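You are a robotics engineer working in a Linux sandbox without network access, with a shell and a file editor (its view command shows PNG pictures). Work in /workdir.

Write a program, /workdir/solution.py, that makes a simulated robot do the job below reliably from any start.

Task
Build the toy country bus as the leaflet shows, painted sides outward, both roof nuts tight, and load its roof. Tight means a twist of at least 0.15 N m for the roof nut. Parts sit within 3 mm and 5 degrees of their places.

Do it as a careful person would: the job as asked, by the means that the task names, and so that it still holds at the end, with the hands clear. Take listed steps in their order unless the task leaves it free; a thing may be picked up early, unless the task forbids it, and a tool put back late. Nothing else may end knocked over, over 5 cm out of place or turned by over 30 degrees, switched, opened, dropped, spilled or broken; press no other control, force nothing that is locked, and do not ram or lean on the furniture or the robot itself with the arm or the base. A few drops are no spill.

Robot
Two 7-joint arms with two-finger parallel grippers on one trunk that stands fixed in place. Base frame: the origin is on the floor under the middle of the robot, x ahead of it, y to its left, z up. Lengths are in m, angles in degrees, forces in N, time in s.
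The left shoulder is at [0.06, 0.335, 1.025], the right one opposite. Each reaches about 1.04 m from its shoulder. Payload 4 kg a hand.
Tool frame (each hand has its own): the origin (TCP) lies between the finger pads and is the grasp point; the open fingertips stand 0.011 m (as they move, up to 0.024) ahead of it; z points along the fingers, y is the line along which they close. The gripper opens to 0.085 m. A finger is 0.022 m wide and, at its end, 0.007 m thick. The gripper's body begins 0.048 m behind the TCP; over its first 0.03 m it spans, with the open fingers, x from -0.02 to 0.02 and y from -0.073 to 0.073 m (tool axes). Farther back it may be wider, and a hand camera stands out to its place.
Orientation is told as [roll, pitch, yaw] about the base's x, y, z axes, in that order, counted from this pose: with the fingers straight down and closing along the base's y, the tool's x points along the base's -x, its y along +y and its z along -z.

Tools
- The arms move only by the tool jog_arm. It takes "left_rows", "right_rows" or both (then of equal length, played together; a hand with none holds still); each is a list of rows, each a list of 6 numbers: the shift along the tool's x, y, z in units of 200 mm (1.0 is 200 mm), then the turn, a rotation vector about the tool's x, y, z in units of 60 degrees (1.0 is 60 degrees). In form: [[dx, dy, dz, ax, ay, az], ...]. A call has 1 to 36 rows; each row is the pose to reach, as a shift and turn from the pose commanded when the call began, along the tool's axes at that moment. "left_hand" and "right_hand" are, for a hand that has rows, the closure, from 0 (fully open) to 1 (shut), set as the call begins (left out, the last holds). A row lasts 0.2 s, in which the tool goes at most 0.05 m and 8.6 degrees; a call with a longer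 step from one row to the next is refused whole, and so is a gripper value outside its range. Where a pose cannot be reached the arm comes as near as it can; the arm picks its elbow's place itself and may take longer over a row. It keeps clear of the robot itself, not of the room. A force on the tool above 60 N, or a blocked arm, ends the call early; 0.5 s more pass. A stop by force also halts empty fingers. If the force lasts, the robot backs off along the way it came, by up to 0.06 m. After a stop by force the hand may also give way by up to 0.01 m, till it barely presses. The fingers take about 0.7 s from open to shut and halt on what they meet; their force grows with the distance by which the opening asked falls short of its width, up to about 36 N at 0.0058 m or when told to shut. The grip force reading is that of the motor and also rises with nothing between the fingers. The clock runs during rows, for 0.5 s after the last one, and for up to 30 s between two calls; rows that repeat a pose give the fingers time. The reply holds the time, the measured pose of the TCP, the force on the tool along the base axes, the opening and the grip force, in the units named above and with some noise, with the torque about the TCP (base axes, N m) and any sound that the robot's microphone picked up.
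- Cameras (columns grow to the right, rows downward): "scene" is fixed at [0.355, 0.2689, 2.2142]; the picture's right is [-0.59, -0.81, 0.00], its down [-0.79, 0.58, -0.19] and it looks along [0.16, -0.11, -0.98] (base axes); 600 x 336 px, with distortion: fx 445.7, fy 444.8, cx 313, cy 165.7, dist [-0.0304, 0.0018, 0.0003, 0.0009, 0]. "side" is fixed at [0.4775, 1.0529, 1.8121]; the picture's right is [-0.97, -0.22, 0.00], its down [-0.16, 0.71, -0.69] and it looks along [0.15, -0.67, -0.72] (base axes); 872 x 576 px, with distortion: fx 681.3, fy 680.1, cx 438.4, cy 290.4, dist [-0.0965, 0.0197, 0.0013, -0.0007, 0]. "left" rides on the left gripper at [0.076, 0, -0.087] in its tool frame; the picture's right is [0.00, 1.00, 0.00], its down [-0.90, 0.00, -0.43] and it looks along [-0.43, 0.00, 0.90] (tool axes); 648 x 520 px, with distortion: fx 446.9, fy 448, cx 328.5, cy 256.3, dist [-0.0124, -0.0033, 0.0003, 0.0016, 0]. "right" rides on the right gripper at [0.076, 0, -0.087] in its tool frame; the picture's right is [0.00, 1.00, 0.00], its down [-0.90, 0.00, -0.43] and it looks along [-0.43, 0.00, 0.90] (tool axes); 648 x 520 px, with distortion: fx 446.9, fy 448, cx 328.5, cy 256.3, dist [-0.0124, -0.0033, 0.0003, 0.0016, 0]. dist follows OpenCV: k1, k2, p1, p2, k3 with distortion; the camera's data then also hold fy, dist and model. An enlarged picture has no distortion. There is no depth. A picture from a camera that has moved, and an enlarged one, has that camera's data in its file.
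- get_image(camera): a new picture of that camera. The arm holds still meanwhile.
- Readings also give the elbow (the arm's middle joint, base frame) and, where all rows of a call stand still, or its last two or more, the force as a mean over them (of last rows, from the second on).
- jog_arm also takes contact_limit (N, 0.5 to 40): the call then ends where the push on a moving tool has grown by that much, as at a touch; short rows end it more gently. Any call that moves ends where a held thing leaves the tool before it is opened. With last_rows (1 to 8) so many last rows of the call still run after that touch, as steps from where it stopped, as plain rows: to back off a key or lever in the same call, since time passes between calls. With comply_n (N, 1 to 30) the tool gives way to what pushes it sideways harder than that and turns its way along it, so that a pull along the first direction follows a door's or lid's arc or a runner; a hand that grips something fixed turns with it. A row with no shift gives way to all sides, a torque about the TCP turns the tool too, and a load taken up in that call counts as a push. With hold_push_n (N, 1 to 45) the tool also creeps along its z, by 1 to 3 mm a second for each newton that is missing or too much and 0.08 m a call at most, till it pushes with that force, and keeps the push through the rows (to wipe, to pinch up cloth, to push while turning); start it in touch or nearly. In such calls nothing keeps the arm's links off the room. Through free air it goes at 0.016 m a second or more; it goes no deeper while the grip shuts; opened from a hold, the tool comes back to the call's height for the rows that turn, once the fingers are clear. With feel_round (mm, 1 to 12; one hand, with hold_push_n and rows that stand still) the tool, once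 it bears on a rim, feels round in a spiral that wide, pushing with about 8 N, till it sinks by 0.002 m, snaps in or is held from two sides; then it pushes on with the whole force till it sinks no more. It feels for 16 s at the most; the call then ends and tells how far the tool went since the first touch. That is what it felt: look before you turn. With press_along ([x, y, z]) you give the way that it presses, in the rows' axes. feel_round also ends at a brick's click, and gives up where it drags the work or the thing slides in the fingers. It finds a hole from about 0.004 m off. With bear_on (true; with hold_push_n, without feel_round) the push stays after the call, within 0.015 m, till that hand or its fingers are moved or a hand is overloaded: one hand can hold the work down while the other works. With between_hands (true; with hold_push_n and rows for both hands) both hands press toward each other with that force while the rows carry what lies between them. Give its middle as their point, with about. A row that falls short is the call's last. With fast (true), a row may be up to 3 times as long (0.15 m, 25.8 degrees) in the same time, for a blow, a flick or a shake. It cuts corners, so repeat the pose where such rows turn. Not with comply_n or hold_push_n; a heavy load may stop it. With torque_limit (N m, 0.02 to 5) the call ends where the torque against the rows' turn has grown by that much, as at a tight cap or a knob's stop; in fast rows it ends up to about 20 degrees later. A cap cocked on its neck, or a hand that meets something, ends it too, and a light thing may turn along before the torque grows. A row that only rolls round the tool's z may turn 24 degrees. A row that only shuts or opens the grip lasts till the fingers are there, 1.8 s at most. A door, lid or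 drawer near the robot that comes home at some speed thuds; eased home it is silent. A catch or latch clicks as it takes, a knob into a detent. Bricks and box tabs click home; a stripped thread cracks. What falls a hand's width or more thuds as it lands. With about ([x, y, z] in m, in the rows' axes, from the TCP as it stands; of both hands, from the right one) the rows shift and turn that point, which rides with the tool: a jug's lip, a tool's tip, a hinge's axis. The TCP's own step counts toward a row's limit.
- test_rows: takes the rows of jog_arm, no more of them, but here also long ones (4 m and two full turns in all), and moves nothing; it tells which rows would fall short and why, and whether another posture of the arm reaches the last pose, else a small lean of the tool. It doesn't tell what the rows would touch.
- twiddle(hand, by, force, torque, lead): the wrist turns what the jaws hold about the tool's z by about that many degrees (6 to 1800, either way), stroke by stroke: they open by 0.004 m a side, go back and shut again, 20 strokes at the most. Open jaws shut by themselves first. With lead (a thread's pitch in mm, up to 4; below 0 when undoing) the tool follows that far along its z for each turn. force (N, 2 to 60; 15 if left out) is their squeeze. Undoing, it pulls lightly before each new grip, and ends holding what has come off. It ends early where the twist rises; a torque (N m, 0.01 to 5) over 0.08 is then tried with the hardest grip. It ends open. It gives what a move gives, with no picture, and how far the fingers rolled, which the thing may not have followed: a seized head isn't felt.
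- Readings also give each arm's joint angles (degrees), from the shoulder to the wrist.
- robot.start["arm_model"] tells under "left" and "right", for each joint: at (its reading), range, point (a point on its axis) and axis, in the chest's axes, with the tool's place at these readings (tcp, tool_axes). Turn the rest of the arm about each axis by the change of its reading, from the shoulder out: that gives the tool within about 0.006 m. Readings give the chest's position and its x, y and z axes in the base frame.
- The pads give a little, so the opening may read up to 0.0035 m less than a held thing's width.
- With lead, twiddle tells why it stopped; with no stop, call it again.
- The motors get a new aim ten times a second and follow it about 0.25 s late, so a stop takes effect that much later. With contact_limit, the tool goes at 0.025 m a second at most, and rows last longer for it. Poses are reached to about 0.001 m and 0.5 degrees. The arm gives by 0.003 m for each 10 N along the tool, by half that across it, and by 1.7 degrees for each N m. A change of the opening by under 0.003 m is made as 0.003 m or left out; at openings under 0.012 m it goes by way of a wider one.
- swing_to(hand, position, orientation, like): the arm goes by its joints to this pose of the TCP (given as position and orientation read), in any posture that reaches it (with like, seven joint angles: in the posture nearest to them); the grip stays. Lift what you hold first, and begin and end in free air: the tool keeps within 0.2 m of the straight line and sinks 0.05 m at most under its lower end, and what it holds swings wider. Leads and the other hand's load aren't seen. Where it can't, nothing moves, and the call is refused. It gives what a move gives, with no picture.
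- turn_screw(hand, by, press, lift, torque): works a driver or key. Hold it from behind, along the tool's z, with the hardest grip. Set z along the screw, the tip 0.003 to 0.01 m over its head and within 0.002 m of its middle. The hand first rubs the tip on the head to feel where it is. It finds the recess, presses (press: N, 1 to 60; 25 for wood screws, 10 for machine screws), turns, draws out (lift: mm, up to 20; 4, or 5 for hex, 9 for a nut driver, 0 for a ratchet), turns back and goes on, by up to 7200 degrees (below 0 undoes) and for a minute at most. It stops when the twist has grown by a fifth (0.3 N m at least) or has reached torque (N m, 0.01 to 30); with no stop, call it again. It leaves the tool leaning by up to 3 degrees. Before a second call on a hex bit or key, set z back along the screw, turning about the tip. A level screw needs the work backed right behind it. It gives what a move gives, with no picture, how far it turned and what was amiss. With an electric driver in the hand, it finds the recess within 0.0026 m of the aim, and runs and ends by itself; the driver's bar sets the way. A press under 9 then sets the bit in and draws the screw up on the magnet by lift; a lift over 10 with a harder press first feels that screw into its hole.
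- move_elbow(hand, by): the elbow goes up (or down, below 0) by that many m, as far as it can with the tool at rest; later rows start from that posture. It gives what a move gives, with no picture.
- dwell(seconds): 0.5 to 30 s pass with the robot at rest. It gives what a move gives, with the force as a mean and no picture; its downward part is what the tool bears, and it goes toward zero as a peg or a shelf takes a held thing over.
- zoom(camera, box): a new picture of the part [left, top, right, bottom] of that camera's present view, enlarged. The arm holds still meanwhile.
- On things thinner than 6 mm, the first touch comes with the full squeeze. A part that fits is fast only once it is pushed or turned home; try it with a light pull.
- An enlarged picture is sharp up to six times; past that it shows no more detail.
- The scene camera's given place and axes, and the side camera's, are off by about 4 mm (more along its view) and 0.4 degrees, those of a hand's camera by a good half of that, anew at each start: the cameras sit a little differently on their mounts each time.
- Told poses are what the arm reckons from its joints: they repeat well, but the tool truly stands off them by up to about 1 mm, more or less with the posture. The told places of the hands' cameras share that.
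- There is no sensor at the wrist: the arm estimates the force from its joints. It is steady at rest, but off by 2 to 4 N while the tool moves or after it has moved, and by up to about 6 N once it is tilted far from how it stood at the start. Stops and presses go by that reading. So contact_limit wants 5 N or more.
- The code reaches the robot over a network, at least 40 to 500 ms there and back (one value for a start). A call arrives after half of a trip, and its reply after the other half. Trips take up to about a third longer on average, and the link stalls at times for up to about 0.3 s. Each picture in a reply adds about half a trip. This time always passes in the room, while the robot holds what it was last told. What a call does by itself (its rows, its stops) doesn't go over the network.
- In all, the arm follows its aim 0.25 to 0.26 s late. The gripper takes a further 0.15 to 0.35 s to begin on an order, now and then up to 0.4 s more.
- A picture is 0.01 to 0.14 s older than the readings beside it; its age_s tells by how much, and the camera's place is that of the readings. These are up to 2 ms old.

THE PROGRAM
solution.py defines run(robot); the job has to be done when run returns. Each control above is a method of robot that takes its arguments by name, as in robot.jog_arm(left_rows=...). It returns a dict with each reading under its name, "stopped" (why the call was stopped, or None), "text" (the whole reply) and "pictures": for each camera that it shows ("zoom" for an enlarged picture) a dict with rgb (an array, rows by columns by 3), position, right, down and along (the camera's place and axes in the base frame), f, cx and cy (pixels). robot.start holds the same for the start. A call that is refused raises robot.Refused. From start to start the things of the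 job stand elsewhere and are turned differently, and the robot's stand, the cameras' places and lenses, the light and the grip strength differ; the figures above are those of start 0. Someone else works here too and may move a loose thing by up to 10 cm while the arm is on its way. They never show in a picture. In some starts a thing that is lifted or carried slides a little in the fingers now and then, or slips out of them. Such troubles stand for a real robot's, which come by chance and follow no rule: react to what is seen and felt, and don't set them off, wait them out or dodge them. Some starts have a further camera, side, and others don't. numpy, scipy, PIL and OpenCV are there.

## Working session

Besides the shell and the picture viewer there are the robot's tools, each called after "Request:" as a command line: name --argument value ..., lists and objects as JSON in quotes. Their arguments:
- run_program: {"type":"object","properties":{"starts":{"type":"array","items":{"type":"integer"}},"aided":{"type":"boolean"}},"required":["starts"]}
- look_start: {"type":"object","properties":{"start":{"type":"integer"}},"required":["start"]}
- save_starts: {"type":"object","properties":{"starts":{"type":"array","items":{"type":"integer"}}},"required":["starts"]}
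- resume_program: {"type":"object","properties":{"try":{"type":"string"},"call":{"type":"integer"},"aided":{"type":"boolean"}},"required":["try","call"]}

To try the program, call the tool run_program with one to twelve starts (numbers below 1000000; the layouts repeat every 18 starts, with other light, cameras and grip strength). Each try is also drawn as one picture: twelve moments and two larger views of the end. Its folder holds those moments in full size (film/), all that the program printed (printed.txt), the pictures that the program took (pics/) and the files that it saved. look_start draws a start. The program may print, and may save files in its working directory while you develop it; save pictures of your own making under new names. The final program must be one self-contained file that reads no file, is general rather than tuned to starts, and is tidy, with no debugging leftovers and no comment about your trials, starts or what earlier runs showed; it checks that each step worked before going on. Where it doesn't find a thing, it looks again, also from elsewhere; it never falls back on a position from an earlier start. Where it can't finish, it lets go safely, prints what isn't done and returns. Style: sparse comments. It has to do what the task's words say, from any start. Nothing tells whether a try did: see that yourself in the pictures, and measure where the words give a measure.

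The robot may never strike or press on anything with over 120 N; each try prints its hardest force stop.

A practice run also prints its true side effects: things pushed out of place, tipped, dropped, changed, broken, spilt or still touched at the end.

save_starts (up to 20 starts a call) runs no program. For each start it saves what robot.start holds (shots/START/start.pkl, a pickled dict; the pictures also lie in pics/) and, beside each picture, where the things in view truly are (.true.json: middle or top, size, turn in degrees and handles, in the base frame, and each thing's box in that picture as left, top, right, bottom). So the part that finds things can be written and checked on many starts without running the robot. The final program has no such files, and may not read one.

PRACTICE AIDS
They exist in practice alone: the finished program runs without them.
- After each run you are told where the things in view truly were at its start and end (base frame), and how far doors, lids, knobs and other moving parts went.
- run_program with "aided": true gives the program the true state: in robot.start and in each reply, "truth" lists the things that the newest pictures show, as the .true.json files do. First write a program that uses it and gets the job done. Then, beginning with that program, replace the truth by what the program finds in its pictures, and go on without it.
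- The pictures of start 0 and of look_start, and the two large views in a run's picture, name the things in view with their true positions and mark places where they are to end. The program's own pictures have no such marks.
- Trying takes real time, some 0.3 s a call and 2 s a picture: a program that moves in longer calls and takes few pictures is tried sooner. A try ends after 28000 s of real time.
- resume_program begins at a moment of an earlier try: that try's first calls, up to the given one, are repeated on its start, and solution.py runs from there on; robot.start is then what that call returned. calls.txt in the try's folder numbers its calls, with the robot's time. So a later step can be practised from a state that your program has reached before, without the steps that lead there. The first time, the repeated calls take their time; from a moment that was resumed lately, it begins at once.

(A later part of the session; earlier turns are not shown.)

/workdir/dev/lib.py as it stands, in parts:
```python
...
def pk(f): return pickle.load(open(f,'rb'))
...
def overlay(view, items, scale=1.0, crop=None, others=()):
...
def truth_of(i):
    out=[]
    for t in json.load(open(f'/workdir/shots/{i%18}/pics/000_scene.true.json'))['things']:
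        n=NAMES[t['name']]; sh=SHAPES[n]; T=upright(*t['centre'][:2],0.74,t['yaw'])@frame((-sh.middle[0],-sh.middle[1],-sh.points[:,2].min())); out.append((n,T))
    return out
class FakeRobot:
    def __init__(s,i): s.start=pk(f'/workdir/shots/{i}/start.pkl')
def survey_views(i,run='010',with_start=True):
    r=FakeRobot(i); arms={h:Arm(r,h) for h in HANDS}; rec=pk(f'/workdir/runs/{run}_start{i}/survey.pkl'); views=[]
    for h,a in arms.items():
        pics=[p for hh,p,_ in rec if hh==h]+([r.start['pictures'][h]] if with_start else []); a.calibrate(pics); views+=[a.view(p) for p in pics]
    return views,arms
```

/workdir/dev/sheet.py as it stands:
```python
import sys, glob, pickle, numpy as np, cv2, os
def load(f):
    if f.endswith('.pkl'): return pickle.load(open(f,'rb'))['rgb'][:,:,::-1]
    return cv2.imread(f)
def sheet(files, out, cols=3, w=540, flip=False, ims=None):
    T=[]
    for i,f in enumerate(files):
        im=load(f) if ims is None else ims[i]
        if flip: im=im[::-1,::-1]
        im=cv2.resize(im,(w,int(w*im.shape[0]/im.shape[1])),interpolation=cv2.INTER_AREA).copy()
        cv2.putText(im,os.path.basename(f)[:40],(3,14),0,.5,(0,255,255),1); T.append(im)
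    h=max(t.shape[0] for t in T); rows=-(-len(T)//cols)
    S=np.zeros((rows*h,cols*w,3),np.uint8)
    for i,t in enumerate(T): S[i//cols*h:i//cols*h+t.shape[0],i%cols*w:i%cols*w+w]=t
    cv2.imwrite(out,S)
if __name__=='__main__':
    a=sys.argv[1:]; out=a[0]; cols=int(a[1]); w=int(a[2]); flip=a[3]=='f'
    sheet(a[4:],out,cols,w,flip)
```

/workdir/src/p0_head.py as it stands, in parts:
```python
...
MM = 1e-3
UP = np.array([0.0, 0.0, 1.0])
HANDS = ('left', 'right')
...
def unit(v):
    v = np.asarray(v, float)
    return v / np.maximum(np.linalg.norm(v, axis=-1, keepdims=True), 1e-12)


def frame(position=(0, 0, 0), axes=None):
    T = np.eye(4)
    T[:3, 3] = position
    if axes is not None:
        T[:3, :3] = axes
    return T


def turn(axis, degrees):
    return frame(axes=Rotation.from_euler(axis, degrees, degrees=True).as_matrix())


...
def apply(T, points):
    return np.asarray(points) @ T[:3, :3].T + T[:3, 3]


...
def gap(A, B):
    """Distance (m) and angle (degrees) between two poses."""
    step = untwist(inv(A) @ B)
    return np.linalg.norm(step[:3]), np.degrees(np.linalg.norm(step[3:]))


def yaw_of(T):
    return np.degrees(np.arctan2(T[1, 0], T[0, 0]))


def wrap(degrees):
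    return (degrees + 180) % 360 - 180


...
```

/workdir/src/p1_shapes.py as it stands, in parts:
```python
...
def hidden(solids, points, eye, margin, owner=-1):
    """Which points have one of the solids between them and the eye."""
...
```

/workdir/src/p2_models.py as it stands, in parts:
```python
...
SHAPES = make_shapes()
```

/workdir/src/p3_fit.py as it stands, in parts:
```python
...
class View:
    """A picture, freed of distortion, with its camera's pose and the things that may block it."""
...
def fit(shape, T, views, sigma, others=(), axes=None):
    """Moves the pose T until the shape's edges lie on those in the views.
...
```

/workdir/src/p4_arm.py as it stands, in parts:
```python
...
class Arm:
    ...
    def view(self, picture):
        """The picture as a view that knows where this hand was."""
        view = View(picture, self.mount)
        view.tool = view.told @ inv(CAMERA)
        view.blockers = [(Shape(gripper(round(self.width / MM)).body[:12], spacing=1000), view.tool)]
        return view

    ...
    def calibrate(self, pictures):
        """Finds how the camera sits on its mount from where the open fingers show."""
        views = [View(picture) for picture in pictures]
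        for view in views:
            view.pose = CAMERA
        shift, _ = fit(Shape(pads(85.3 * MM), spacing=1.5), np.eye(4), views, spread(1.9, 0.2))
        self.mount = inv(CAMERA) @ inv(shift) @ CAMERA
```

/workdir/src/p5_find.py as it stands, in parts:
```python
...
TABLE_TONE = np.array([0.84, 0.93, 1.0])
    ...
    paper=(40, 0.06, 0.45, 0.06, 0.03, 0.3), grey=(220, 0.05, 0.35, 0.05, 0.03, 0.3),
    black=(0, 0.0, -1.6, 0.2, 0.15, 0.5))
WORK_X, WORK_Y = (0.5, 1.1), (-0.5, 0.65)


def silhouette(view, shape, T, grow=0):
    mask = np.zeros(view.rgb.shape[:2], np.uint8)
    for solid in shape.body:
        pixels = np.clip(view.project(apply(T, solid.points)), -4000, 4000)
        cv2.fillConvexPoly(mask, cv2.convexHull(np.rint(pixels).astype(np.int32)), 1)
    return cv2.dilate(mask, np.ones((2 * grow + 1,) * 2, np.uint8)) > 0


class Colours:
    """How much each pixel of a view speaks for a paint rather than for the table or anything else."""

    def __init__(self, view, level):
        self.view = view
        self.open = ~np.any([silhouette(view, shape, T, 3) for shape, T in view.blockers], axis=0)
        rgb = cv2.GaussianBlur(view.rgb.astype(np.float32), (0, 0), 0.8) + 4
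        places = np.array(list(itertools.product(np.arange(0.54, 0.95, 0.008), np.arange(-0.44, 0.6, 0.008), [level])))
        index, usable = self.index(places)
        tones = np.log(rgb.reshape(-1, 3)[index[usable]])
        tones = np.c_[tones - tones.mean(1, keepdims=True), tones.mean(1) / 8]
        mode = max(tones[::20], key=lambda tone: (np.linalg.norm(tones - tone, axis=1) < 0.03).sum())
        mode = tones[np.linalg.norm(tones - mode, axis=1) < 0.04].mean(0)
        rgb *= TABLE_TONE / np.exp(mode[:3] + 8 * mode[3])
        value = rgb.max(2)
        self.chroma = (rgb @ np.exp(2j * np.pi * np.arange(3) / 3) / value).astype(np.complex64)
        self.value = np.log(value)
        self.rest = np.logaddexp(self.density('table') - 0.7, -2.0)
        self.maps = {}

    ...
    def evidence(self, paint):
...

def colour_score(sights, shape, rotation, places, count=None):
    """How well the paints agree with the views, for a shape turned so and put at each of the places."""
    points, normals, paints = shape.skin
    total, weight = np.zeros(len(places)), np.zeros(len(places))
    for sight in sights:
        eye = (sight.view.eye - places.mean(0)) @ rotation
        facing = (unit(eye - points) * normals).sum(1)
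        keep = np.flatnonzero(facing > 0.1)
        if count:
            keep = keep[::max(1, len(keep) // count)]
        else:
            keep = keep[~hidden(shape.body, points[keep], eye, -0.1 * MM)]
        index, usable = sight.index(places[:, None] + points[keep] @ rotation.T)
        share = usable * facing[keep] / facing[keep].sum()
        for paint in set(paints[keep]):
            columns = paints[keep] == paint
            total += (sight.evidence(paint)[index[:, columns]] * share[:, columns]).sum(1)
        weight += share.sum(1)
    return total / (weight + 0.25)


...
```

Request:
run_program --starts '[1,2,3,6,7,10,13,17]'

```text
start 1: the program ran to its end; ended at 41 s after 20 calls; force stops 0; side effects: none; picture: runs/011_start1/film.png
truly, at the start (base frame, m): bus chassis middle [0.745, 0.065, 0.769], turned -92.0 degrees; radiator grille middle [0.592, 0.551, 0.761], turned -104.0 degrees; bus bonnet middle [0.609, 0.206, 0.76], turned -92.0 degrees; windscreen frame middle [0.616, 0.449, 0.792], turned -79.0 degrees; bus tailboard middle [0.596, 0.391, 0.792], turned -105.0 degrees; green bus seat middle [0.581, -0.085, 0.765], turned -83.0 degrees; orange bus seat middle [0.613, -0.239, 0.765], turned -90.0 degrees; purple bus seat middle [0.61, -0.174, 0.765], turned -104.0 degrees; teal bus seat middle [0.59, -0.292, 0.765], turned -110.0 degrees; bus side board middle [0.555, 0.042, 0.751], turned -92.0 degrees; bus side board middle [0.626, 0.041, 0.751], turned -90.0 degrees; bus roof middle [0.78, 0.429, 0.751], turned -72.0 degrees; roof crest middle [0.623, 0.285, 0.751], turned -74.0 degrees; bus ladder middle [0.593, -0.379, 0.792], turned -63.0 degrees; toy coffee sack middle [0.701, -0.17, 0.755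], turned -80.0 degrees; toy orange load middle [0.689, -0.237, 0.754], turned -105.0 degrees
truly, at the end (base frame, m): bus chassis middle [0.745, 0.065, 0.769], turned -92.0 degrees; radiator grille middle [0.592, 0.551, 0.761], turned -104.0 degrees; bus bonnet middle [0.609, 0.206, 0.76], turned -92.0 degrees; windscreen frame middle [0.616, 0.449, 0.792], turned -79.0 degrees; bus tailboard middle [0.596, 0.391, 0.792], turned -105.0 degrees; green bus seat middle [0.581, -0.085, 0.765], turned -83.0 degrees; orange bus seat middle [0.613, -0.239, 0.765], turned -90.0 degrees; purple bus seat middle [0.61, -0.174, 0.765], turned -104.0 degrees; teal bus seat middle [0.59, -0.292, 0.765], turned -110.0 degrees; bus side board middle [0.555, 0.042, 0.751], turned -92.0 degrees; bus side board middle [0.626, 0.041, 0.751], turned -90.0 degrees; bus roof middle [0.78, 0.429, 0.751], turned -72.0 degrees; roof crest middle [0.623, 0.285, 0.751], turned -74.0 degrees; bus ladder middle [0.593, -0.379, 0.792], turned -63.0 degrees; toy coffee sack middle [0.701, -0.17, 0.755], turned -80.0 degrees; toy orange load middle [0.689, -0.237, 0.754], turned -105.0 degrees

start 2: the program ran to its end; ended at 40 s after 21 calls; force stops 0; side effects: none; picture: runs/011_start2/film.png
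truly, at the start (base frame, m): bus chassis middle [0.748, 0.086, 0.769], turned -90.0 degrees; radiator grille middle [0.594, 0.54, 0.761], turned -77.0 degrees; bus bonnet middle [0.582, 0.221, 0.76], turned -58.0 degrees; windscreen frame middle [0.6, 0.453, 0.792], turned -70.0 degrees; bus tailboard middle [0.59, 0.347, 0.792], turned -83.0 degrees; green bus seat middle [0.619, -0.077, 0.765], turned -114.0 degrees; orange bus seat middle [0.592, -0.211, 0.765], turned -79.0 degrees; purple bus seat middle [0.622, -0.149, 0.765], turned -81.0 degrees; teal bus seat middle [0.596, -0.276, 0.765], turned -79.0 degrees; bus side board middle [0.576, 0.065, 0.751], turned -89.0 degrees; bus side board middle [0.612, 0.068, 0.751], turned -93.0 degrees; bus roof middle [0.798, 0.439, 0.751], turned -61.0 degrees; roof crest middle [0.596, 0.285, 0.751], turned -84.0 degrees; bus ladder middle [0.717, -0.297, 0.792], turned -121.0 degrees; toy coffee sack middle [0.709, -0.149, 0.755], turned -81.0 degrees; toy orange load middle [0.71, -0.227, 0.754], turned -90.0 degrees
truly, at the end (base frame, m): bus chassis middle [0.748, 0.086, 0.769], turned -90.0 degrees; radiator grille middle [0.594, 0.54, 0.761], turned -77.0 degrees; bus bonnet middle [0.582, 0.221, 0.76], turned -58.0 degrees; windscreen frame middle [0.6, 0.453, 0.792], turned -70.0 degrees; bus tailboard middle [0.59, 0.347, 0.792], turned -83.0 degrees; green bus seat middle [0.619, -0.077, 0.765], turned -114.0 degrees; orange bus seat middle [0.592, -0.211, 0.765], turned -79.0 degrees; purple bus seat middle [0.622, -0.149, 0.765], turned -81.0 degrees; teal bus seat middle [0.596, -0.276, 0.765], turned -79.0 degrees; bus side board middle [0.576, 0.065, 0.751], turned -89.0 degrees; bus side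 board middle [0.612, 0.068, 0.751], turned -93.0 degrees; bus roof middle [0.798, 0.439, 0.751], turned -61.0 degrees; roof crest middle [0.596, 0.285, 0.751], turned -84.0 degrees; bus ladder middle [0.717, -0.297, 0.792], turned -121.0 degrees; toy coffee sack middle [0.709, -0.149, 0.755], turned -81.0 degrees; toy orange load middle [0.71, -0.227, 0.754], turned -90.0 degrees

start 3: the program ran to its end; ended at 37 s after 20 calls; force stops 0; side effects: none; picture: runs/011_start3/film.png
truly, at the start (base frame, m): bus chassis middle [0.765, 0.065, 0.769], turned -86.0 degrees; radiator grille middle [0.615, 0.541, 0.761], turned -65.0 degrees; bus bonnet middle [0.626, 0.227, 0.76], turned -96.0 degrees; windscreen frame middle [0.599, 0.465, 0.792], turned -90.0 degrees; bus tailboard middle [0.607, 0.36, 0.792], turned -104.0 degrees; green bus seat middle [0.598, -0.102, 0.765], turned -98.0 degrees; orange bus seat middle [0.577, -0.219, 0.765], turned -86.0 degrees; purple bus seat middle [0.622, -0.166, 0.765], turned -97.0 degrees; teal bus seat middle [0.592, -0.285, 0.765], turned -94.0 degrees; bus side board middle [0.57, 0.039, 0.751], turned -98.0 degrees; bus side board middle [0.621, 0.028, 0.751], turned -91.0 degrees; bus roof middle [0.753, 0.422, 0.751], turned -93.0 degrees; roof crest middle [0.597, 0.301, 0.751], turned -80.0 degrees; bus ladder middle [0.567, -0.34, 0.792], turned -58.0 degrees; toy coffee sack middle [0.704, -0.179, 0.755], turned -88.0 degrees; toy orange load middle [0.698, -0.249, 0.754], turned -86.0 degrees
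truly, at the end (base frame, m): bus chassis middle [0.765, 0.065, 0.769], turned -86.0 degrees; radiator grille middle [0.615, 0.541, 0.761], turned -65.0 degrees; bus bonnet middle [0.626, 0.227, 0.76], turned -96.0 degrees; windscreen frame middle [0.599, 0.465, 0.792], turned -90.0 degrees; bus tailboard middle [0.607, 0.36, 0.792], turned -104.0 degrees; green bus seat middle [0.598, -0.102, 0.765], turned -98.0 degrees; orange bus seat middle [0.577, -0.219, 0.765], turned -86.0 degrees; purple bus seat middle [0.622, -0.166, 0.765], turned -97.0 degrees; teal bus seat middle [0.592, -0.285, 0.765], turned -94.0 degrees; bus side board middle [0.57, 0.039, 0.751], turned -98.0 degrees; bus side board middle [0.621, 0.028, 0.751], turned -91.0 degrees; bus roof middle [0.753, 0.422, 0.751], turned -93.0 degrees; roof crest middle [0.597, 0.301, 0.751], turned -80.0 degrees; bus ladder middle [0.567, -0.34, 0.792], turned -58.0 degrees; toy coffee sack middle [0.704, -0.179, 0.755], turned -88.0 degrees; toy orange load middle [0.698, -0.249, 0.754], turned -86.0 degrees

start 6: the program ran to its end; ended at 38 s after 20 calls; force stops 0; side effects: none; picture: runs/011_start6/film.png
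truly, at the start (base frame, m): bus chassis middle [0.74, 0.067, 0.769], turned -86.0 degrees; radiator grille middle [0.604, 0.551, 0.761], turned -75.0 degrees; bus bonnet middle [0.585, 0.221, 0.76], turned -92.0 degrees; windscreen frame middle [0.618, 0.41, 0.792], turned -103.0 degrees; bus tailboard middle [0.622, 0.357, 0.792], turned -95.0 degrees; green bus seat middle [0.603, -0.081, 0.765], turned -96.0 degrees; orange bus seat middle [0.592, -0.223, 0.765], turned -62.0 degrees; purple bus seat middle [0.627, -0.159, 0.765], turned -100.0 degrees; teal bus seat middle [0.582, -0.299, 0.765], turned -86.0 degrees; bus side board middle [0.559, 0.076, 0.751], turned -81.0 degrees; bus side board middle [0.632, 0.061, 0.751], turned -90.0 degrees; bus roof middle [0.773, 0.447, 0.751], turned -95.0 degrees; roof crest middle [0.639, 0.295, 0.751], turned -116.0 degrees; bus ladder middle [0.712, -0.406, 0.792], turned -95.0 degrees; toy coffee sack middle [0.707, -0.146, 0.755], turned -90.0 degrees; toy orange load middle [0.705, -0.244, 0.754], turned -86.0 degrees
truly, at the end (base frame, m): bus chassis middle [0.74, 0.067, 0.769], turned -86.0 degrees; radiator grille middle [0.604, 0.551, 0.761], turned -75.0 degrees; bus bonnet middle [0.585, 0.221, 0.76], turned -92.0 degrees; windscreen frame middle [0.618, 0.41, 0.792], turned -103.0 degrees; bus tailboard middle [0.622, 0.357, 0.792], turned -95.0 degrees; green bus seat middle [0.603, -0.081, 0.765], turned -96.0 degrees; orange bus seat middle [0.592, -0.223, 0.765], turned -62.0 degrees; purple bus seat middle [0.627, -0.159, 0.765], turned -100.0 degrees; teal bus seat middle [0.582, -0.299, 0.765], turned -86.0 degrees; bus side board middle [0.559, 0.076, 0.751], turned -81.0 degrees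; bus side board middle [0.632, 0.061, 0.751], turned -90.0 degrees; bus roof middle [0.773, 0.447, 0.751], turned -95.0 degrees; roof crest middle [0.639, 0.295, 0.751], turned -116.0 degrees; bus ladder middle [0.712, -0.406, 0.792], turned -95.0 degrees; toy coffee sack middle [0.707, -0.146, 0.755], turned -90.0 degrees; toy orange load middle [0.705, -0.244, 0.754], turned -86.0 degrees

start 7: the program ran to its end; ended at 32 s after 20 calls; force stops 0; side effects: none; picture: runs/011_start7/film.png
truly, at the start (base frame, m): bus chassis middle [0.767, 0.062, 0.769], turned -94.0 degrees; radiator grille middle [0.596, 0.548, 0.761], turned -104.0 degrees; bus bonnet middle [0.613, 0.218, 0.76], turned -79.0 degrees; windscreen frame middle [0.601, 0.429, 0.792], turned -80.0 degrees; bus tailboard middle [0.623, 0.345, 0.792], turned -80.0 degrees; green bus seat middle [0.624, -0.087, 0.765], turned -106.0 degrees; orange bus seat middle [0.577, -0.24, 0.765], turned -84.0 degrees; purple bus seat middle [0.587, -0.178, 0.765], turned -65.0 degrees; teal bus seat middle [0.592, -0.287, 0.765], turned -86.0 degrees; bus side board middle [0.582, 0.045, 0.751], turned -87.0 degrees; bus side board middle [0.632, 0.054, 0.751], turned -99.0 degrees; bus roof middle [0.768, 0.412, 0.751], turned -100.0 degrees; roof crest middle [0.603, 0.294, 0.751], turned -71.0 degrees; bus ladder middle [0.6, -0.356, 0.792], turned -104.0 degrees; toy coffee sack middle [0.681, -0.158, 0.755], turned -88.0 degrees; toy orange load middle [0.692, -0.235, 0.754], turned -98.0 degrees
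truly, at the end (base frame, m): bus chassis middle [0.767, 0.062, 0.769], turned -94.0 degrees; radiator grille middle [0.596, 0.548, 0.761], turned -104.0 degrees; bus bonnet middle [0.613, 0.218, 0.76], turned -79.0 degrees; windscreen frame middle [0.601, 0.429, 0.792], turned -80.0 degrees; bus tailboard middle [0.623, 0.345, 0.792], turned -80.0 degrees; green bus seat middle [0.624, -0.087, 0.765], turned -106.0 degrees; orange bus seat middle [0.577, -0.24, 0.765], turned -84.0 degrees; purple bus seat middle [0.587, -0.178, 0.765], turned -65.0 degrees; teal bus seat middle [0.592, -0.287, 0.765], turned -86.0 degrees; bus side board middle [0.582, 0.045, 0.751], turned -87.0 degrees; bus side board middle [0.632, 0.054, 0.751], turned -99.0 degrees; bus roof middle [0.768, 0.412, 0.751], turned -100.0 degrees; roof crest middle [0.603, 0.294, 0.751], turned -71.0 degrees; bus ladder middle [0.6, -0.356, 0.792], turned -104.0 degrees; toy coffee sack middle [0.681, -0.158, 0.755], turned -88.0 degrees; toy orange load middle [0.692, -0.235, 0.754], turned -98.0 degrees

start 10: the program ran to its end; ended at 32 s after 20 calls; force stops 0; side effects: none; picture: runs/011_start10/film.png
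truly, at the start (base frame, m): bus chassis middle [0.738, 0.086, 0.769], turned -94.0 degrees; radiator grille middle [0.604, 0.541, 0.761], turned -98.0 degrees; bus bonnet middle [0.599, 0.233, 0.76], turned -98.0 degrees; windscreen frame middle [0.609, 0.453, 0.792], turned -81.0 degrees; bus tailboard middle [0.605, 0.387, 0.792], turned -96.0 degrees; green bus seat middle [0.591, -0.094, 0.765], turned -90.0 degrees; orange bus seat middle [0.61, -0.215, 0.765], turned -98.0 degrees; purple bus seat middle [0.619, -0.148, 0.765], turned -94.0 degrees; teal bus seat middle [0.582, -0.271, 0.765], turned -103.0 degrees; bus side board middle [0.566, 0.047, 0.751], turned -92.0 degrees; bus side board middle [0.622, 0.034, 0.751], turned -97.0 degrees; bus roof middle [0.752, 0.413, 0.751], turned -91.0 degrees; roof crest middle [0.615, 0.327, 0.751], turned -113.0 degrees; bus ladder middle [0.655, -0.39, 0.792], turned -117.0 degrees; toy coffee sack middle [0.705, -0.133, 0.755], turned -62.0 degrees; toy orange load middle [0.708, -0.219, 0.754], turned -102.0 degrees
truly, at the end (base frame, m): bus chassis middle [0.738, 0.086, 0.769], turned -94.0 degrees; radiator grille middle [0.604, 0.541, 0.761], turned -98.0 degrees; bus bonnet middle [0.599, 0.233, 0.76], turned -98.0 degrees; windscreen frame middle [0.609, 0.453, 0.792], turned -81.0 degrees; bus tailboard middle [0.605, 0.387, 0.792], turned -96.0 degrees; green bus seat middle [0.591, -0.094, 0.765], turned -90.0 degrees; orange bus seat middle [0.61, -0.215, 0.765], turned -98.0 degrees; purple bus seat middle [0.619, -0.148, 0.765], turned -94.0 degrees; teal bus seat middle [0.582, -0.271, 0.765], turned -103.0 degrees; bus side board middle [0.566, 0.047, 0.751], turned -92.0 degrees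; bus side board middle [0.622, 0.034, 0.751], turned -97.0 degrees; bus roof middle [0.752, 0.413, 0.751], turned -91.0 degrees; roof crest middle [0.615, 0.327, 0.751], turned -113.0 degrees; bus ladder middle [0.655, -0.39, 0.792], turned -117.0 degrees; toy coffee sack middle [0.705, -0.133, 0.755], turned -62.0 degrees; toy orange load middle [0.708, -0.219, 0.754], turned -102.0 degrees

start 13: the program ran to its end; ended at 35 s after 20 calls; force stops 0; side effects: none; picture: runs/011_start13/film.png
truly, at the start (base frame, m): bus chassis middle [0.779, 0.06, 0.769], turned -83.0 degrees; radiator grille middle [0.657, 0.516, 0.761], turned -87.0 degrees; bus bonnet middle [0.609, 0.212, 0.76], turned -91.0 degrees; windscreen frame middle [0.664, 0.454, 0.792], turned -69.0 degrees; bus tailboard middle [0.651, 0.355, 0.792], turned -69.0 degrees; green bus seat middle [0.584, -0.069, 0.765], turned -83.0 degrees; orange bus seat middle [0.612, -0.211, 0.765], turned -108.0 degrees; purple bus seat middle [0.59, -0.14, 0.765], turned -93.0 degrees; teal bus seat middle [0.579, -0.277, 0.765], turned -106.0 degrees; bus side board middle [0.55, 0.064, 0.751], turned -91.0 degrees; bus side board middle [0.668, 0.108, 0.751], turned -90.0 degrees; bus roof middle [0.83, 0.43, 0.751], turned -70.0 degrees; roof crest middle [0.611, 0.285, 0.751], turned -106.0 degrees; bus ladder middle [0.626, -0.339, 0.792], turned -113.0 degrees; toy coffee sack middle [0.655, -0.082, 0.755], turned -90.0 degrees; toy orange load middle [0.695, -0.229, 0.754], turned -82.0 degrees
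truly, at the end (base frame, m): bus chassis middle [0.779, 0.06, 0.769], turned -83.0 degrees; radiator grille middle [0.657, 0.516, 0.761], turned -87.0 degrees; bus bonnet middle [0.609, 0.212, 0.76], turned -91.0 degrees; windscreen frame middle [0.664, 0.454, 0.792], turned -69.0 degrees; bus tailboard middle [0.651, 0.355, 0.792], turned -69.0 degrees; green bus seat middle [0.584, -0.069, 0.765], turned -83.0 degrees; orange bus seat middle [0.612, -0.211, 0.765], turned -108.0 degrees; purple bus seat middle [0.59, -0.14, 0.765], turned -93.0 degrees; teal bus seat middle [0.579, -0.277, 0.765], turned -106.0 degrees; bus side board middle [0.55, 0.064, 0.751], turned -91.0 degrees; bus side board middle [0.668, 0.108, 0.751], turned -90.0 degrees; bus roof middle [0.83, 0.43, 0.751], turned -70.0 degrees; roof crest middle [0.611, 0.285, 0.751], turned -106.0 degrees; bus ladder middle [0.626, -0.339, 0.792], turned -113.0 degrees; toy coffee sack middle [0.655, -0.082, 0.755], turned -90.0 degrees; toy orange load middle [0.695, -0.229, 0.754], turned -82.0 degrees

start 17: the program ran to its end; ended at 35 s after 20 calls; force stops 0; side effects: none; picture: runs/011_start17/film.png
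truly, at the start (base frame, m): bus chassis middle [0.727, 0.08, 0.769], turned -91.0 degrees; radiator grille middle [0.599, 0.547, 0.761], turned -104.0 degrees; bus bonnet middle [0.578, 0.204, 0.76], turned -73.0 degrees; windscreen frame middle [0.613, 0.445, 0.792], turned -104.0 degrees; bus tailboard middle [0.604, 0.362, 0.792], turned -89.0 degrees; green bus seat middle [0.594, -0.094, 0.765], turned -96.0 degrees; orange bus seat middle [0.629, -0.23, 0.765], turned -109.0 degrees; purple bus seat middle [0.591, -0.164, 0.765], turned -90.0 degrees; teal bus seat middle [0.621, -0.294, 0.765], turned -91.0 degrees; bus side board middle [0.565, 0.06, 0.751], turned -90.0 degrees; bus side board middle [0.619, 0.032, 0.751], turned -97.0 degrees; bus roof middle [0.74, 0.403, 0.751], turned -90.0 degrees; roof crest middle [0.613, 0.288, 0.751], turned -98.0 degrees; bus ladder middle [0.581, -0.392, 0.792], turned -70.0 degrees; toy coffee sack middle [0.721, -0.133, 0.755], turned -83.0 degrees; toy orange load middle [0.719, -0.221, 0.754], turned -95.0 degrees
truly, at the end (base frame, m): bus chassis middle [0.727, 0.08, 0.769], turned -91.0 degrees; radiator grille middle [0.599, 0.547, 0.761], turned -104.0 degrees; bus bonnet middle [0.578, 0.204, 0.76], turned -73.0 degrees; windscreen frame middle [0.613, 0.445, 0.792], turned -104.0 degrees; bus tailboard middle [0.604, 0.362, 0.792], turned -89.0 degrees; green bus seat middle [0.594, -0.094, 0.765], turned -96.0 degrees; orange bus seat middle [0.629, -0.23, 0.765], turned -109.0 degrees; purple bus seat middle [0.591, -0.164, 0.765], turned -90.0 degrees; teal bus seat middle [0.621, -0.294, 0.765], turned -91.0 degrees; bus side board middle [0.565, 0.06, 0.751], turned -90.0 degrees;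 bus side board middle [0.619, 0.032, 0.751], turned -97.0 degrees; bus roof middle [0.74, 0.403, 0.751], turned -90.0 degrees; roof crest middle [0.613, 0.288, 0.751], turned -98.0 degrees; bus ladder middle [0.581, -0.392, 0.792], turned -70.0 degrees; toy coffee sack middle [0.721, -0.133, 0.755], turned -83.0 degrees; toy orange load middle [0.719, -0.221, 0.754], turned -95.0 degrees
```

```bash
cd /workdir; python3 - <<'E'
s=open('src/p5_find.py').read()
s=s.replace("WORK_X, WORK_Y = (0.5, 1.1), (-0.5, 0.65)\n","")
s=s.replace('''    def __init__(self, view, level):
        self.view = view
        self.open = ~np.any([silhouette(view, shape, T, 3) for shape, T in view.blockers], axis=0)
        rgb = cv2.GaussianBlur(view.rgb.astype(np.float32), (0, 0), 0.8) + 4
        places = np.array(list(itertools.product(np.arange(0.54, 0.95, 0.008), np.arange(-0.44, 0.6, 0.008), [level])))
        index, usable = self.index(places)
''','''    def __init__(self, view, table):
        self.view = view
        self.open = np.ones(view.rgb.shape[:2], bool)
        for shape, T in view.blockers:
            self.open &= ~silhouette(view, shape, T, 3)
        self.ground = silhouette(view, SHAPES['table'], table)
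        rgb = cv2.GaussianBlur(view.rgb.astype(np.float32), (0, 0), 0.8) + 4
        index, usable = self.index(table_grid(table, 8 * MM)[:50].reshape(-1, 3))
''')
s=s.replace('''class Colours:''','''def table_grid(table, step, inset=10 * MM):
    """Places on the table top, in rows from its near edge."""
    x, y, _ = SHAPES['table'].points.max(0) - inset
    return apply(table, np.stack(np.meshgrid(np.arange(-x, x, step), np.arange(-y, y, step), 0, indexing='ij'), -1)[:, :, 0])


class Colours:''')
i=s.index("def colour_score")
s=s[:i]+'''def colour_score(sights, shape, rotation, places, count=None, only=None):
    """How well the paints agree with the views, for a shape turned so and put at each of the places."""
    points, normals, paints = shape.skin
    total, weight = np.zeros(len(places)), np.zeros(len(places))
    for sight in sights:
        eye = (sight.view.eye - places.mean(0)) @ rotation
        facing = (unit(eye - points) * normals).sum(1)
        keep = np.flatnonzero((facing > 0.1) & (paints == (only or paints)))
        if count:
            keep = keep[::max(1, len(keep) // count)]
        else:
            keep = keep[~hidden(shape.body, points[keep], eye, -0.1 * MM)]
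        index, usable = sight.index(places[:, None] + points[keep] @ rotation.T)
        share = usable * facing[keep] / ((paints == only).sum() if only else facing[keep].sum())
        for paint in set(paints[keep]):
            columns = paints[keep] == paint
            total += (sight.evidence(paint)[index[:, columns]] * share[:, columns]).sum(1)
        weight += share.sum(1)
    return total / (weight + (0.1 if only else 0.5))


def apron_score(sights, shape, T):
    """How far the thing's surroundings look like bare table."""
    total, weight = 0.0, 40.0
    for sight in sights:
        ring = silhouette(sight.view, shape, T, 6) & ~silhouette(sight.view, shape, T, 2) & sight.open & sight.ground
        total, weight = total + (np.abs(sight.chroma[ring] - sight.plain) < 0.12).sum() * 2 - ring.sum(), weight + ring.sum()
    return total / weight


def suspects(sights, shape, rest, table, count):
    """The places on the table where the shape's chief paint shows most."""
    points, normals, paints = shape.skin
    top = (normals @ rest[2, :3]) > 0.4
    paint = max(sorted(set(paints[top])), key=list(paints[top]).count)
    step = 4 * MM
    grid = table_grid(table, step)
    grid[..., 2] = np.median(apply(rest, points[top & (paints == paint)])[:, 2])
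    total, weight = 0, 0.5
    for sight in sights:
        index, usable = sight.index(grid)
        total, weight = total + usable * (sight.evidence(paint)[index] + 1), weight + usable
    width = 0.35 * shape.radius / step
    heat = cv2.GaussianBlur(total / weight, (0, 0), width) - 0.8 * cv2.GaussianBlur(total / weight, (0, 0), 3 * width)
    for _ in range(count):
        best = np.unravel_index(heat.argmax(), heat.shape)
        if heat[best] < 0.04:
            return
        yield grid[best][:2]
        heat[np.linalg.norm(grid - grid[best], axis=2) < 0.8 * shape.radius] = 0


def search(sights, shape, rest, table, others, yaws):
    """The likely poses of a shape that lies on the table as rest has it, best first, with their merit."""
    rest = frame(table[2, 3] * UP - apply(rest, shape.middle) * (1, 1, 0) - apply(rest, shape.points)[:, 2].min() * UP) @ rest
    step = max(2 * MM, shape.radius / 18)
    offsets = np.array(list(itertools.product(np.arange(-5, 6) * step, np.arange(-5, 6) * step, [0])))
    guesses = []
    for place in suspects(sights, shape, rest, table, 5):
        places = np.r_[place, 0] + offsets
        near = [s for s in sights if s.index(places + table[2, 3] * UP)[1].any()]
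        tries = []
        for yaw in yaws:
            T = turn('z', yaw) @ rest
            scores = colour_score(near, shape, T[:3, :3], places + T[:3, 3], 70)
            tries.append((scores.max(), yaw, frame(places[scores.argmax()]) @ T, near))
        best = max(tries, key=lambda t: t[0])
        guesses += [best] + sorted((t for t in tries if abs(wrap(t[1] - best[1])) > 135), key=lambda t: -t[0])[:1]
    found = []
    for score, _, T, near in sorted(guesses, key=lambda g: -g[0])[:6]:
        if score > 0:
            views = [s.view for s in near]
            doubt = np.r_[1.5 * step, 1.5 * step, 1 * MM, np.radians([0.2, 0.2, 6])]
            T, _ = fit(shape, T, views, doubt, others)
            T, quality = fit(shape, T, views, doubt / 3, others)
            merit = quality + colour_score(near, shape, T[:3, :3], T[None, :3, 3])[0] + 0.5 * apron_score(near, shape, T)
            if shape.mark:
                T = max(T, T @ turn('z', 180), key=lambda U: colour_score(near, shape, U[:3, :3], U[None, :3, 3], only=shape.mark))
            found.append((merit, quality, T))
    return sorted(found, key=lambda f: -f[0])
'''
s=s.replace("""        self.rest = np.logaddexp""","""        self.plain = TABLE_TONE @ np.exp(2j * np.pi * np.arange(3) / 3)
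        self.rest = np.logaddexp""")
open('src/p5_find.py','w').write(s)
s=open('dev/lib.py').read()
s=s[:s.index("def survey_views")]+'''TABLE0=frame((0.87,0.08,0.74))
def survey_views(i,run='011',with_start=False):
    r=FakeRobot(i); arms={h:Arm(r,h) for h in HANDS}; rec=pk(f'/workdir/runs/{run}_start{i}/survey.pkl'); views=[]
    for h,a in arms.items():
        pics=[p for hh,p,_ in rec if hh==h]+([r.start['pictures'][h]] if with_start else []); a.calibrate(pics); views+=[a.view(p) for p in pics]
    return views,arms,View(rec[-1][1])
'''
open('dev/lib.py','w').write(s)
E
cat > dev/t5.py <<'E'
from lib import *
ORDER=['chassis','roof','leaflet','tailboard','windscreen','bonnet','green seat','orange seat','purple seat','teal seat','board','board','crest','ladder','grille','sack','oranges','suitcase','wheel','nut','nut','churn']
def run(i,show=False):
    views,arms,scene=survey_views(i); tr=truth_of(i); t0=time.time()
    table,q=fit(SHAPES['table'],TABLE0,views,np.r_[10*MM,10*MM,0.3*MM,np.radians([0.03,0.03,1])])
    sights=[Colours(v,table) for v in views]; known=[]; out=[f'table {(table[:3,3]*1e3).round(1)} {yaw_of(table):.1f} q{q:.2f}']; sc=Colours(scene,table)
    for n in ORDER:
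        sh=SHAPES[n]
        yaws=[0] if n in('wheel','nut','churn') else range(-125,-54,5) if n=='leaflet' else range(0,360,10)
        f=search(sights+[sc]*(n=='leaflet'),sh,np.eye(4),table,known,yaws)
        if not f: print(i,n,'NONE'); continue
        m,q,T=f[0]; e=min([(np.linalg.norm((T-U)[:2,3])*1e3,wrap(yaw_of(T)-yaw_of(U))) for k,U in tr if k==n] or [(0,0)])
        far=[g[0] for g in f[1:] if np.linalg.norm((apply(g[2],sh.middle)-apply(T,sh.middle)))>0.015]; flip=[g[0] for g in f[1:] if np.linalg.norm((apply(g[2],sh.middle)-apply(T,sh.middle)))<=0.015 and gap(g[2],T)[1]>90]
        mk=' mk%.2f/%.2f'%tuple(colour_score(sights,sh,U[:3,:3],U[None,:3,3],only=sh.mark)[0] for U in (T,T@turn('z',180))) if sh.mark else ''
        sym=n in('bonnet','ladder','sack','oranges','suitcase'); bad=e[0]>3.5 or min(abs(e[1]),180-abs(e[1]) if sym else 999)>3
        fl='' if sym or not flip else f' flip{max(flip):.2f}'
        second=n in('nut','board') and sum(k[0] is sh for k in known)==0
        if bad or mk or m<1.6 or (m-max(far,default=0)<0.5 and not second) or (fl and m-max(flip)<0.1) or VERB: out.append(f"{'!!' if bad else ''}{n} m{m:.2f} q{q:.2f}"+(f" e{e[0]:.0f}/{e[1]:.0f}" if bad else '')+f" far{max(far,default=0):.2f}{fl}{mk}")
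        known.append((sh,T))
        for s in sights+[sc]: s.open&=~silhouette(s.view,sh,T,1)
    print(i,round(time.time()-t0,1),' | '.join(out),flush=True)
    if show: sheet(['']*9,'/workdir/v/a.png',3,560,ims=[overlay(v,known,others=known) for v in views+[scene]])
    pickle.dump([(n,T) for n,(s,T) in zip(ORDER,known)],open(f'/workdir/dev/found{i}.pkl','wb'))
    return views,known,sights
VERB=False
if __name__=='__main__':
    for i in sys.argv[1:]: run(int(i),True)
E
cd dev; export OMP_NUM_THREADS=1 OPENBLAS_NUM_THREADS=1; (python3 t5.py 1 2 3 6 > /tmp/a.txt 2>&1 &  python3 t5.py 7 10 17 13 > /tmp/b.txt 2>&1; wait); cat /tmp/a.txt /tmp/b.txt
```

```text
1 36.6 table [869.8  79.8 739. ] -0.1 q0.87 | tailboard m1.90 q0.93 far0.86 mk0.13/-0.71 | !!windscreen m2.02 q0.92 e1/-179 far0.97 mk-0.02/-0.10 | board m2.14 q0.92 far2.10 mk0.37/-0.79 | board m2.10 q0.92 far1.62 mk0.55/-0.67 | crest m2.19 q0.93 far1.50 mk0.60/-0.63 | wheel m1.12 q0.59 far0.87 | nut m2.03 q0.97 far1.76
2 32.7 table [869.9  80.3 739.6] -0.1 q0.88 | leaflet m2.04 q0.95 far1.59 | !!tailboard m1.72 q0.95 e1/180 far0.84 mk-0.03/-0.05 | windscreen m1.86 q0.93 far1.09 mk0.22/0.19 | board m1.97 q0.94 far1.73 mk0.47/-0.20 | board m2.12 q0.95 far1.70 mk0.69/-0.71 | crest m2.19 q0.94 far1.24 mk0.35/-0.70 | wheel m1.22 q0.67 far1.20 | nut m1.98 q0.94 far1.58
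3 30.7 table [870.6  79.4 739.4] 0.1 q0.87 | leaflet m1.64 q0.89 far1.26 | tailboard m1.98 q0.97 far0.75 mk0.02/-0.64 | !!windscreen m1.72 q0.86 e6/-0 far1.03 mk0.00/-0.25 | !!board m1.38 q0.88 e643/-92 far1.08 mk0.12/0.00 | !!board m1.28 q0.75 e635/2 far1.08 mk0.40/0.00 | crest m2.20 q0.95 far1.18 mk-0.04/-0.60 | wheel m1.55 q0.72 far1.21 | churn m1.58 q0.90 far1.05
6 33.4 table [870.5  79.7 739.8] -0.2 q0.89 | leaflet m1.50 q0.77 far1.46 | tailboard m1.74 q0.97 far0.00 flip1.09 mk0.04/-0.34 | windscreen m2.09 q0.92 far1.06 mk0.26/-0.70 | !!board m1.72 q0.82 e570/-92 far1.71 mk-0.01/-0.02 | !!board m1.71 q0.79 e598/-84 far1.58 mk0.00/-0.61 | crest m2.24 q0.95 far1.35 mk0.72/-0.76 | !!grille m1.31 q0.80 e601/13 far1.21 | churn m1.85 q0.88 far1.44
7 32.7 table [871.   80.  739.7] 0.1 q0.87 | tailboard m1.70 q0.97 far0.91 mk-0.09/-0.29 | windscreen m1.95 q0.91 far1.32 mk0.31/-0.35 | board m2.09 q0.96 far1.64 mk0.66/-0.66 | board m2.02 q0.97 far1.74 mk0.51/-0.56 | crest m2.19 q0.92 far1.46 mk0.00/-0.63 | wheel m1.34 q0.78 far1.33 | nut m2.05 q0.96 far1.56
10 34.0 table [871.   79.5 739.8] -0.0 q0.89 | tailboard m1.95 q0.98 far0.96 mk0.26/-0.71 | !!windscreen m1.94 q0.93 e0/180 far1.06 mk-0.06/-0.21 | board m2.11 q0.97 far1.88 mk0.47/-0.59 | board m2.10 q0.97 far1.74 mk0.66/-0.50 | crest m2.28 q0.98 far1.12 mk0.12/-0.81 | wheel m1.26 q0.72 far1.26
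17 30.7 table [869.7  80.3 740. ] -0.2 q0.86 | leaflet m1.87 q0.83 far1.79 | tailboard m1.81 q0.95 far0.97 mk-0.00/-0.57 | windscreen m1.97 q0.92 far0.79 mk0.00/-0.55 | board m2.00 q0.87 far1.85 mk0.60/-0.53 | board m2.01 q0.88 far1.49 mk0.49/-0.67 | crest m2.19 q0.92 far1.67 mk0.60/-0.76 | wheel m1.46 q0.63 far1.43
13 30.9 table [870.1  78.5 739.6] -0.1 q0.88 | leaflet m1.56 q0.79 far1.49 | tailboard m1.82 q0.95 far0.00 flip1.67 mk-0.03/-0.48 | windscreen m2.02 q0.95 far0.91 mk0.23/0.12 | green seat m2.11 q0.92 far1.61 flip1.69 | !!board m1.54 q0.94 e558/85 far1.53 mk-0.02/-0.02 | !!board m1.33 q0.96 e629/84 far1.17 mk0.00/0.00 | crest m2.17 q0.90 far1.54 mk0.64/-0.74 | !!grille m0.88 q0.49 e881/174 far0.77 | wheel m1.37 q0.80 far1.32 | nut m2.07 q0.97 far1.74
```

View /workdir/v/a.png

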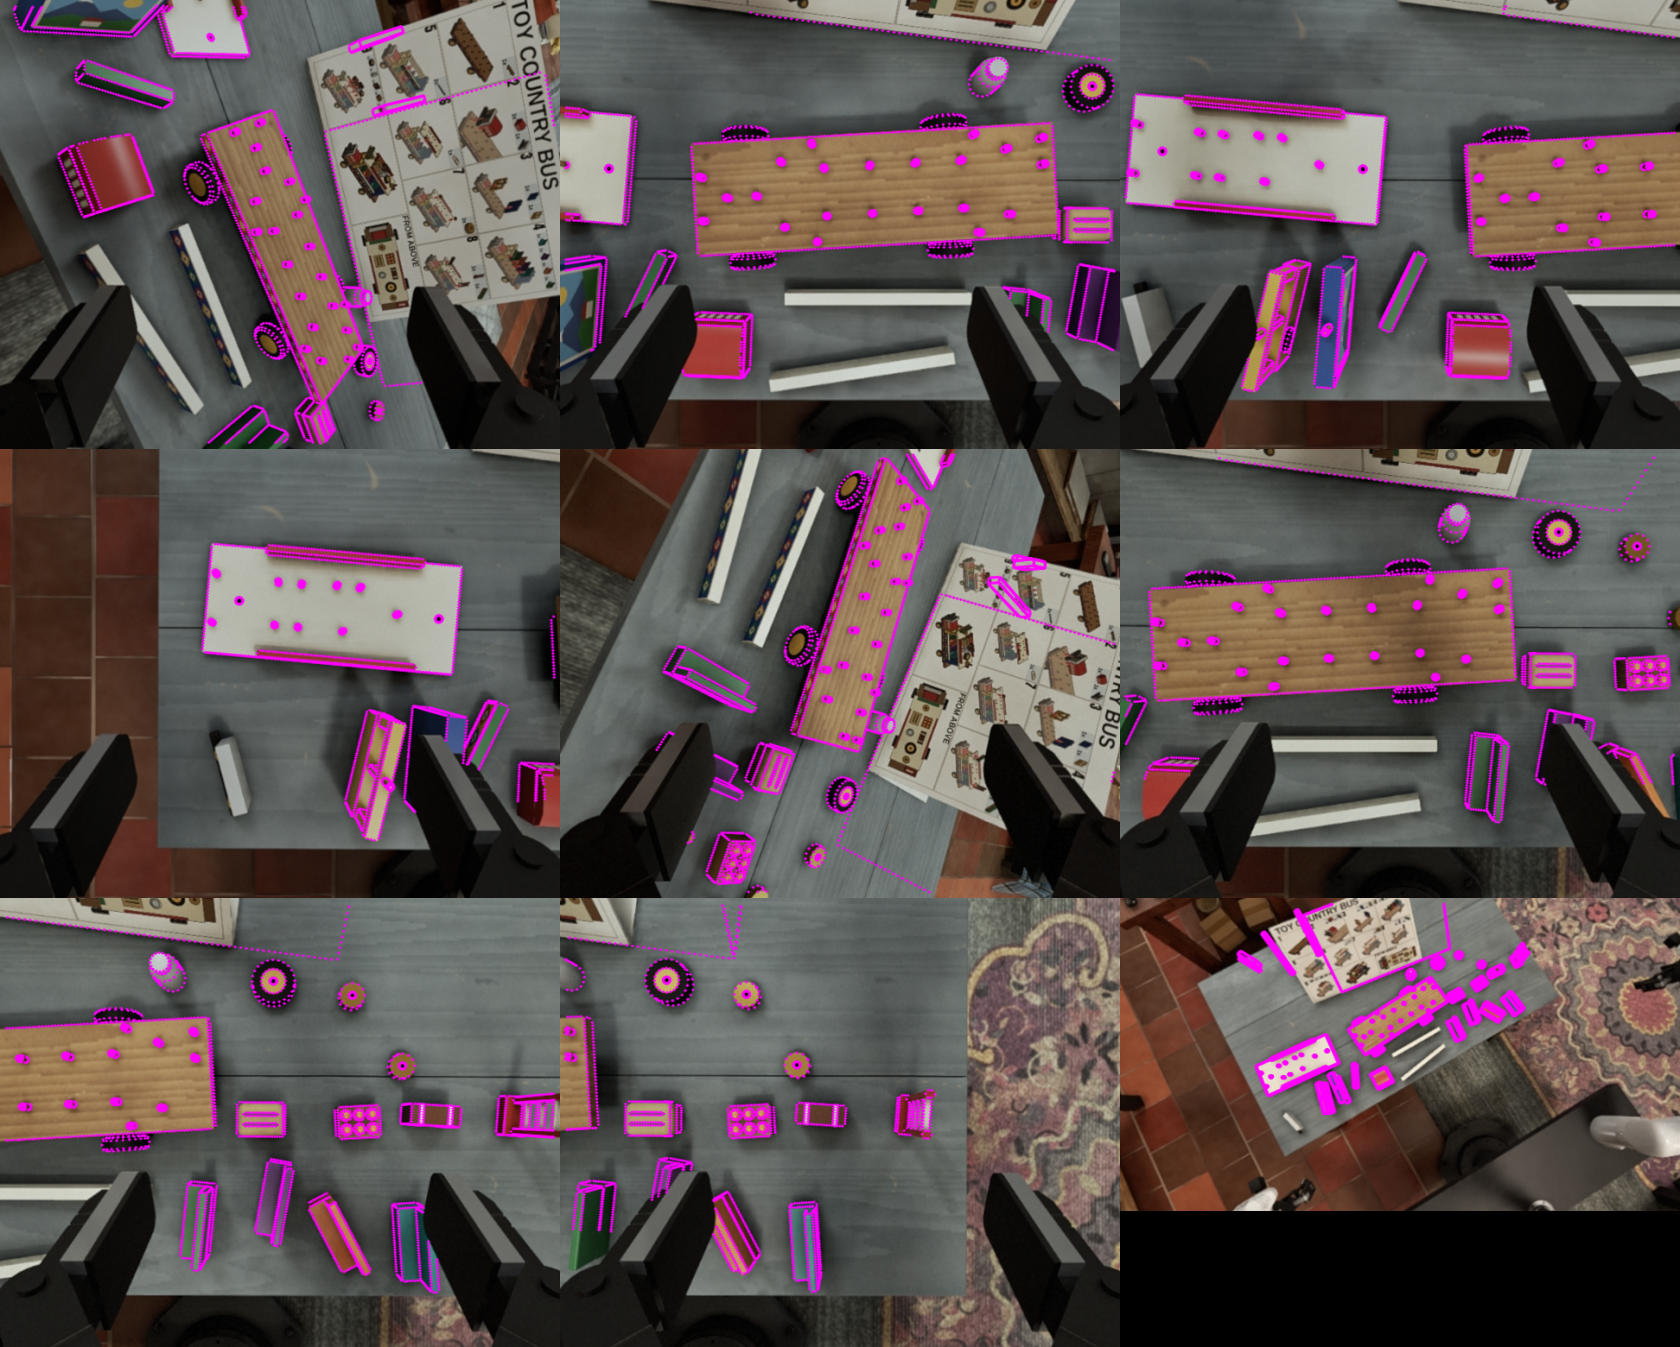

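```bash
cd /workdir; python3 - <<'E'
s=open('src/p5_find.py').read()
s=s.replace("black=(0, 0.0, -1.6, 0.2, 0.15, 0.5))","black=(0, 0.0, -1.3, 0.15, 0.12, 0.6))")
old=s[s.index("        places = np.r_[place, 0] + offsets"):s.index("    found = []")]
new='''        centre = np.r_[place, 0]
        near = [s for s in sights if s.index(centre + offsets + table[2, 3] * UP)[1].any()]
        for _ in range(3):
            tries = []
            for yaw in yaws:
                T = frame(centre) @ turn('z', yaw) @ rest
                scores = colour_score(near, shape, T[:3, :3], offsets + T[:3, 3], 70)
                tries.append((scores.max(), yaw, frame(offsets[scores.argmax()]) @ T, near, offsets[scores.argmax()]))
            score, yaw, *_, offset = max(tries, key=lambda t: t[0])
            if score < 0.1 or np.abs(offset).max() < 4.5 * step:
                break
            centre = centre + offset
        for side in (True, False):
            guesses += sorted((t for t in tries if (abs(wrap(t[1] - yaw)) < 135) == side), key=lambda t: -t[0])[:1]
'''
s=s.replace(old,new).replace("for score, _, T, near in sorted(guesses","for score, _, T, near, _ in sorted(guesses")
open('src/p5_find.py','w').write(s)
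s=open('dev/t5.py').read()
s=s.replace("'wheel','nut','nut','churn']","'nut','nut','wheel','churn']").replace("if bad or mk or m<1.6","if bad or n=='leaflet' or m<1.6").replace("{fl}{mk}","{fl}{mk if bad else ''}")
open('dev/t5.py','w').write(s)
E
cd dev; export OMP_NUM_THREADS=1 OPENBLAS_NUM_THREADS=1; (python3 t5.py 1 2 3 6 > /tmp/a.txt 2>&1 &  python3 t5.py 7 10 17 13 > /tmp/b.txt 2>&1; wait); cat /tmp/a.txt /tmp/b.txt
```

```text
1 44.0 table [869.8  79.8 739. ] -0.1 q0.87 | leaflet m1.14 q0.68 far1.13 | !!windscreen m2.02 q0.92 e1/-179 far0.97 mk0.13/-0.13 | !!board m1.55 q0.70 e290/-176 far1.49 mk0.00/-0.91 | !!board m1.49 q0.67 e247/-176 far1.12 mk0.00/-0.91 | !!grille m1.42 q0.65 e652/-165 far1.17 | !!sack m1.06 q0.72 e197/174 far0.83 | oranges m2.03 q0.80 far1.61 | nut m2.03 q0.97 far1.76 | wheel m0.81 q0.51 far0.00
2 38.7 table [869.9  80.3 739.6] -0.1 q0.88 | leaflet m2.06 q0.95 far1.33 | !!tailboard m1.72 q0.95 e1/180 far0.84 mk-0.03/-0.05 | bonnet m1.97 q0.86 far1.69 | orange seat m2.07 q0.92 far1.60 flip1.67 | board m2.12 q0.95 far1.71 | oranges m2.05 q0.79 far1.60 | nut m1.98 q0.94 far1.58 | wheel m1.58 q0.75 far1.30
3 37.1 table [870.6  79.4 739.4] 0.1 q0.87 | leaflet m1.71 q0.94 far1.33 | orange seat m2.13 q0.93 far1.66 flip1.52 | !!board m1.36 q0.88 e649/-90 far1.08 mk0.15/0.00 | !!board m1.29 q0.75 e635/2 far1.08 mk0.43/0.00 | wheel m1.60 q0.74 far1.48 | churn m1.58 q0.90 far1.05
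6 39.8 table [870.5  79.7 739.8] -0.2 q0.89 | leaflet m1.46 q0.67 far1.16 | !!board m1.82 q0.93 e568/-84 far1.55 mk0.00/-0.02 | !!board m1.66 q0.69 e297/173 far1.55 mk0.00/-0.67 | !!grille m1.58 q0.64 e448/-159 far1.22 | !!sack m1.12 q0.80 e274/-6 far0.92 | churn m1.84 q0.88 far1.42
7 38.6 table [871.   80.  739.7] 0.1 q0.87 | leaflet m1.94 q0.90 far0.00 | orange seat m2.02 q0.91 far1.56 flip1.52 | wheel m1.37 q0.69 far1.33
10 37.4 table [871.   79.5 739.8] -0.0 q0.89 | leaflet m2.01 q0.92 far1.45 | !!windscreen m1.95 q0.93 e0/180 far1.06 mk0.11/-0.12 | orange seat m2.01 q0.85 far1.53 flip1.56 | board m2.10 q0.97 far1.74 | wheel m1.45 q0.64 far1.30
17 40.7 table [869.7  80.3 740. ] -0.2 q0.86 | leaflet m1.79 q0.94 far1.43 | board m2.01 q0.88 far1.71 | wheel m1.28 q0.75 far1.27 | churn m1.87 q0.86 far1.66
13 36.8 table [870.1  78.5 739.6] -0.1 q0.88 | leaflet m1.09 q0.69 far1.03 | tailboard m1.82 q0.95 far0.00 flip1.73 | !!windscreen m2.03 q0.95 e1/-180 far0.80 mk0.27/0.24 | orange seat m2.13 q0.89 far1.64 flip1.65 | !!board m1.72 q0.71 e262/-176 far1.36 mk0.00/-0.87 | !!board m1.36 q0.77 e628/84 far0.96 mk-0.01/-0.67 | !!grille m1.75 q0.76 e410/-90 far1.47 | nut m2.07 q0.97 far1.74 | wheel m1.64 q0.79 far1.33
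```

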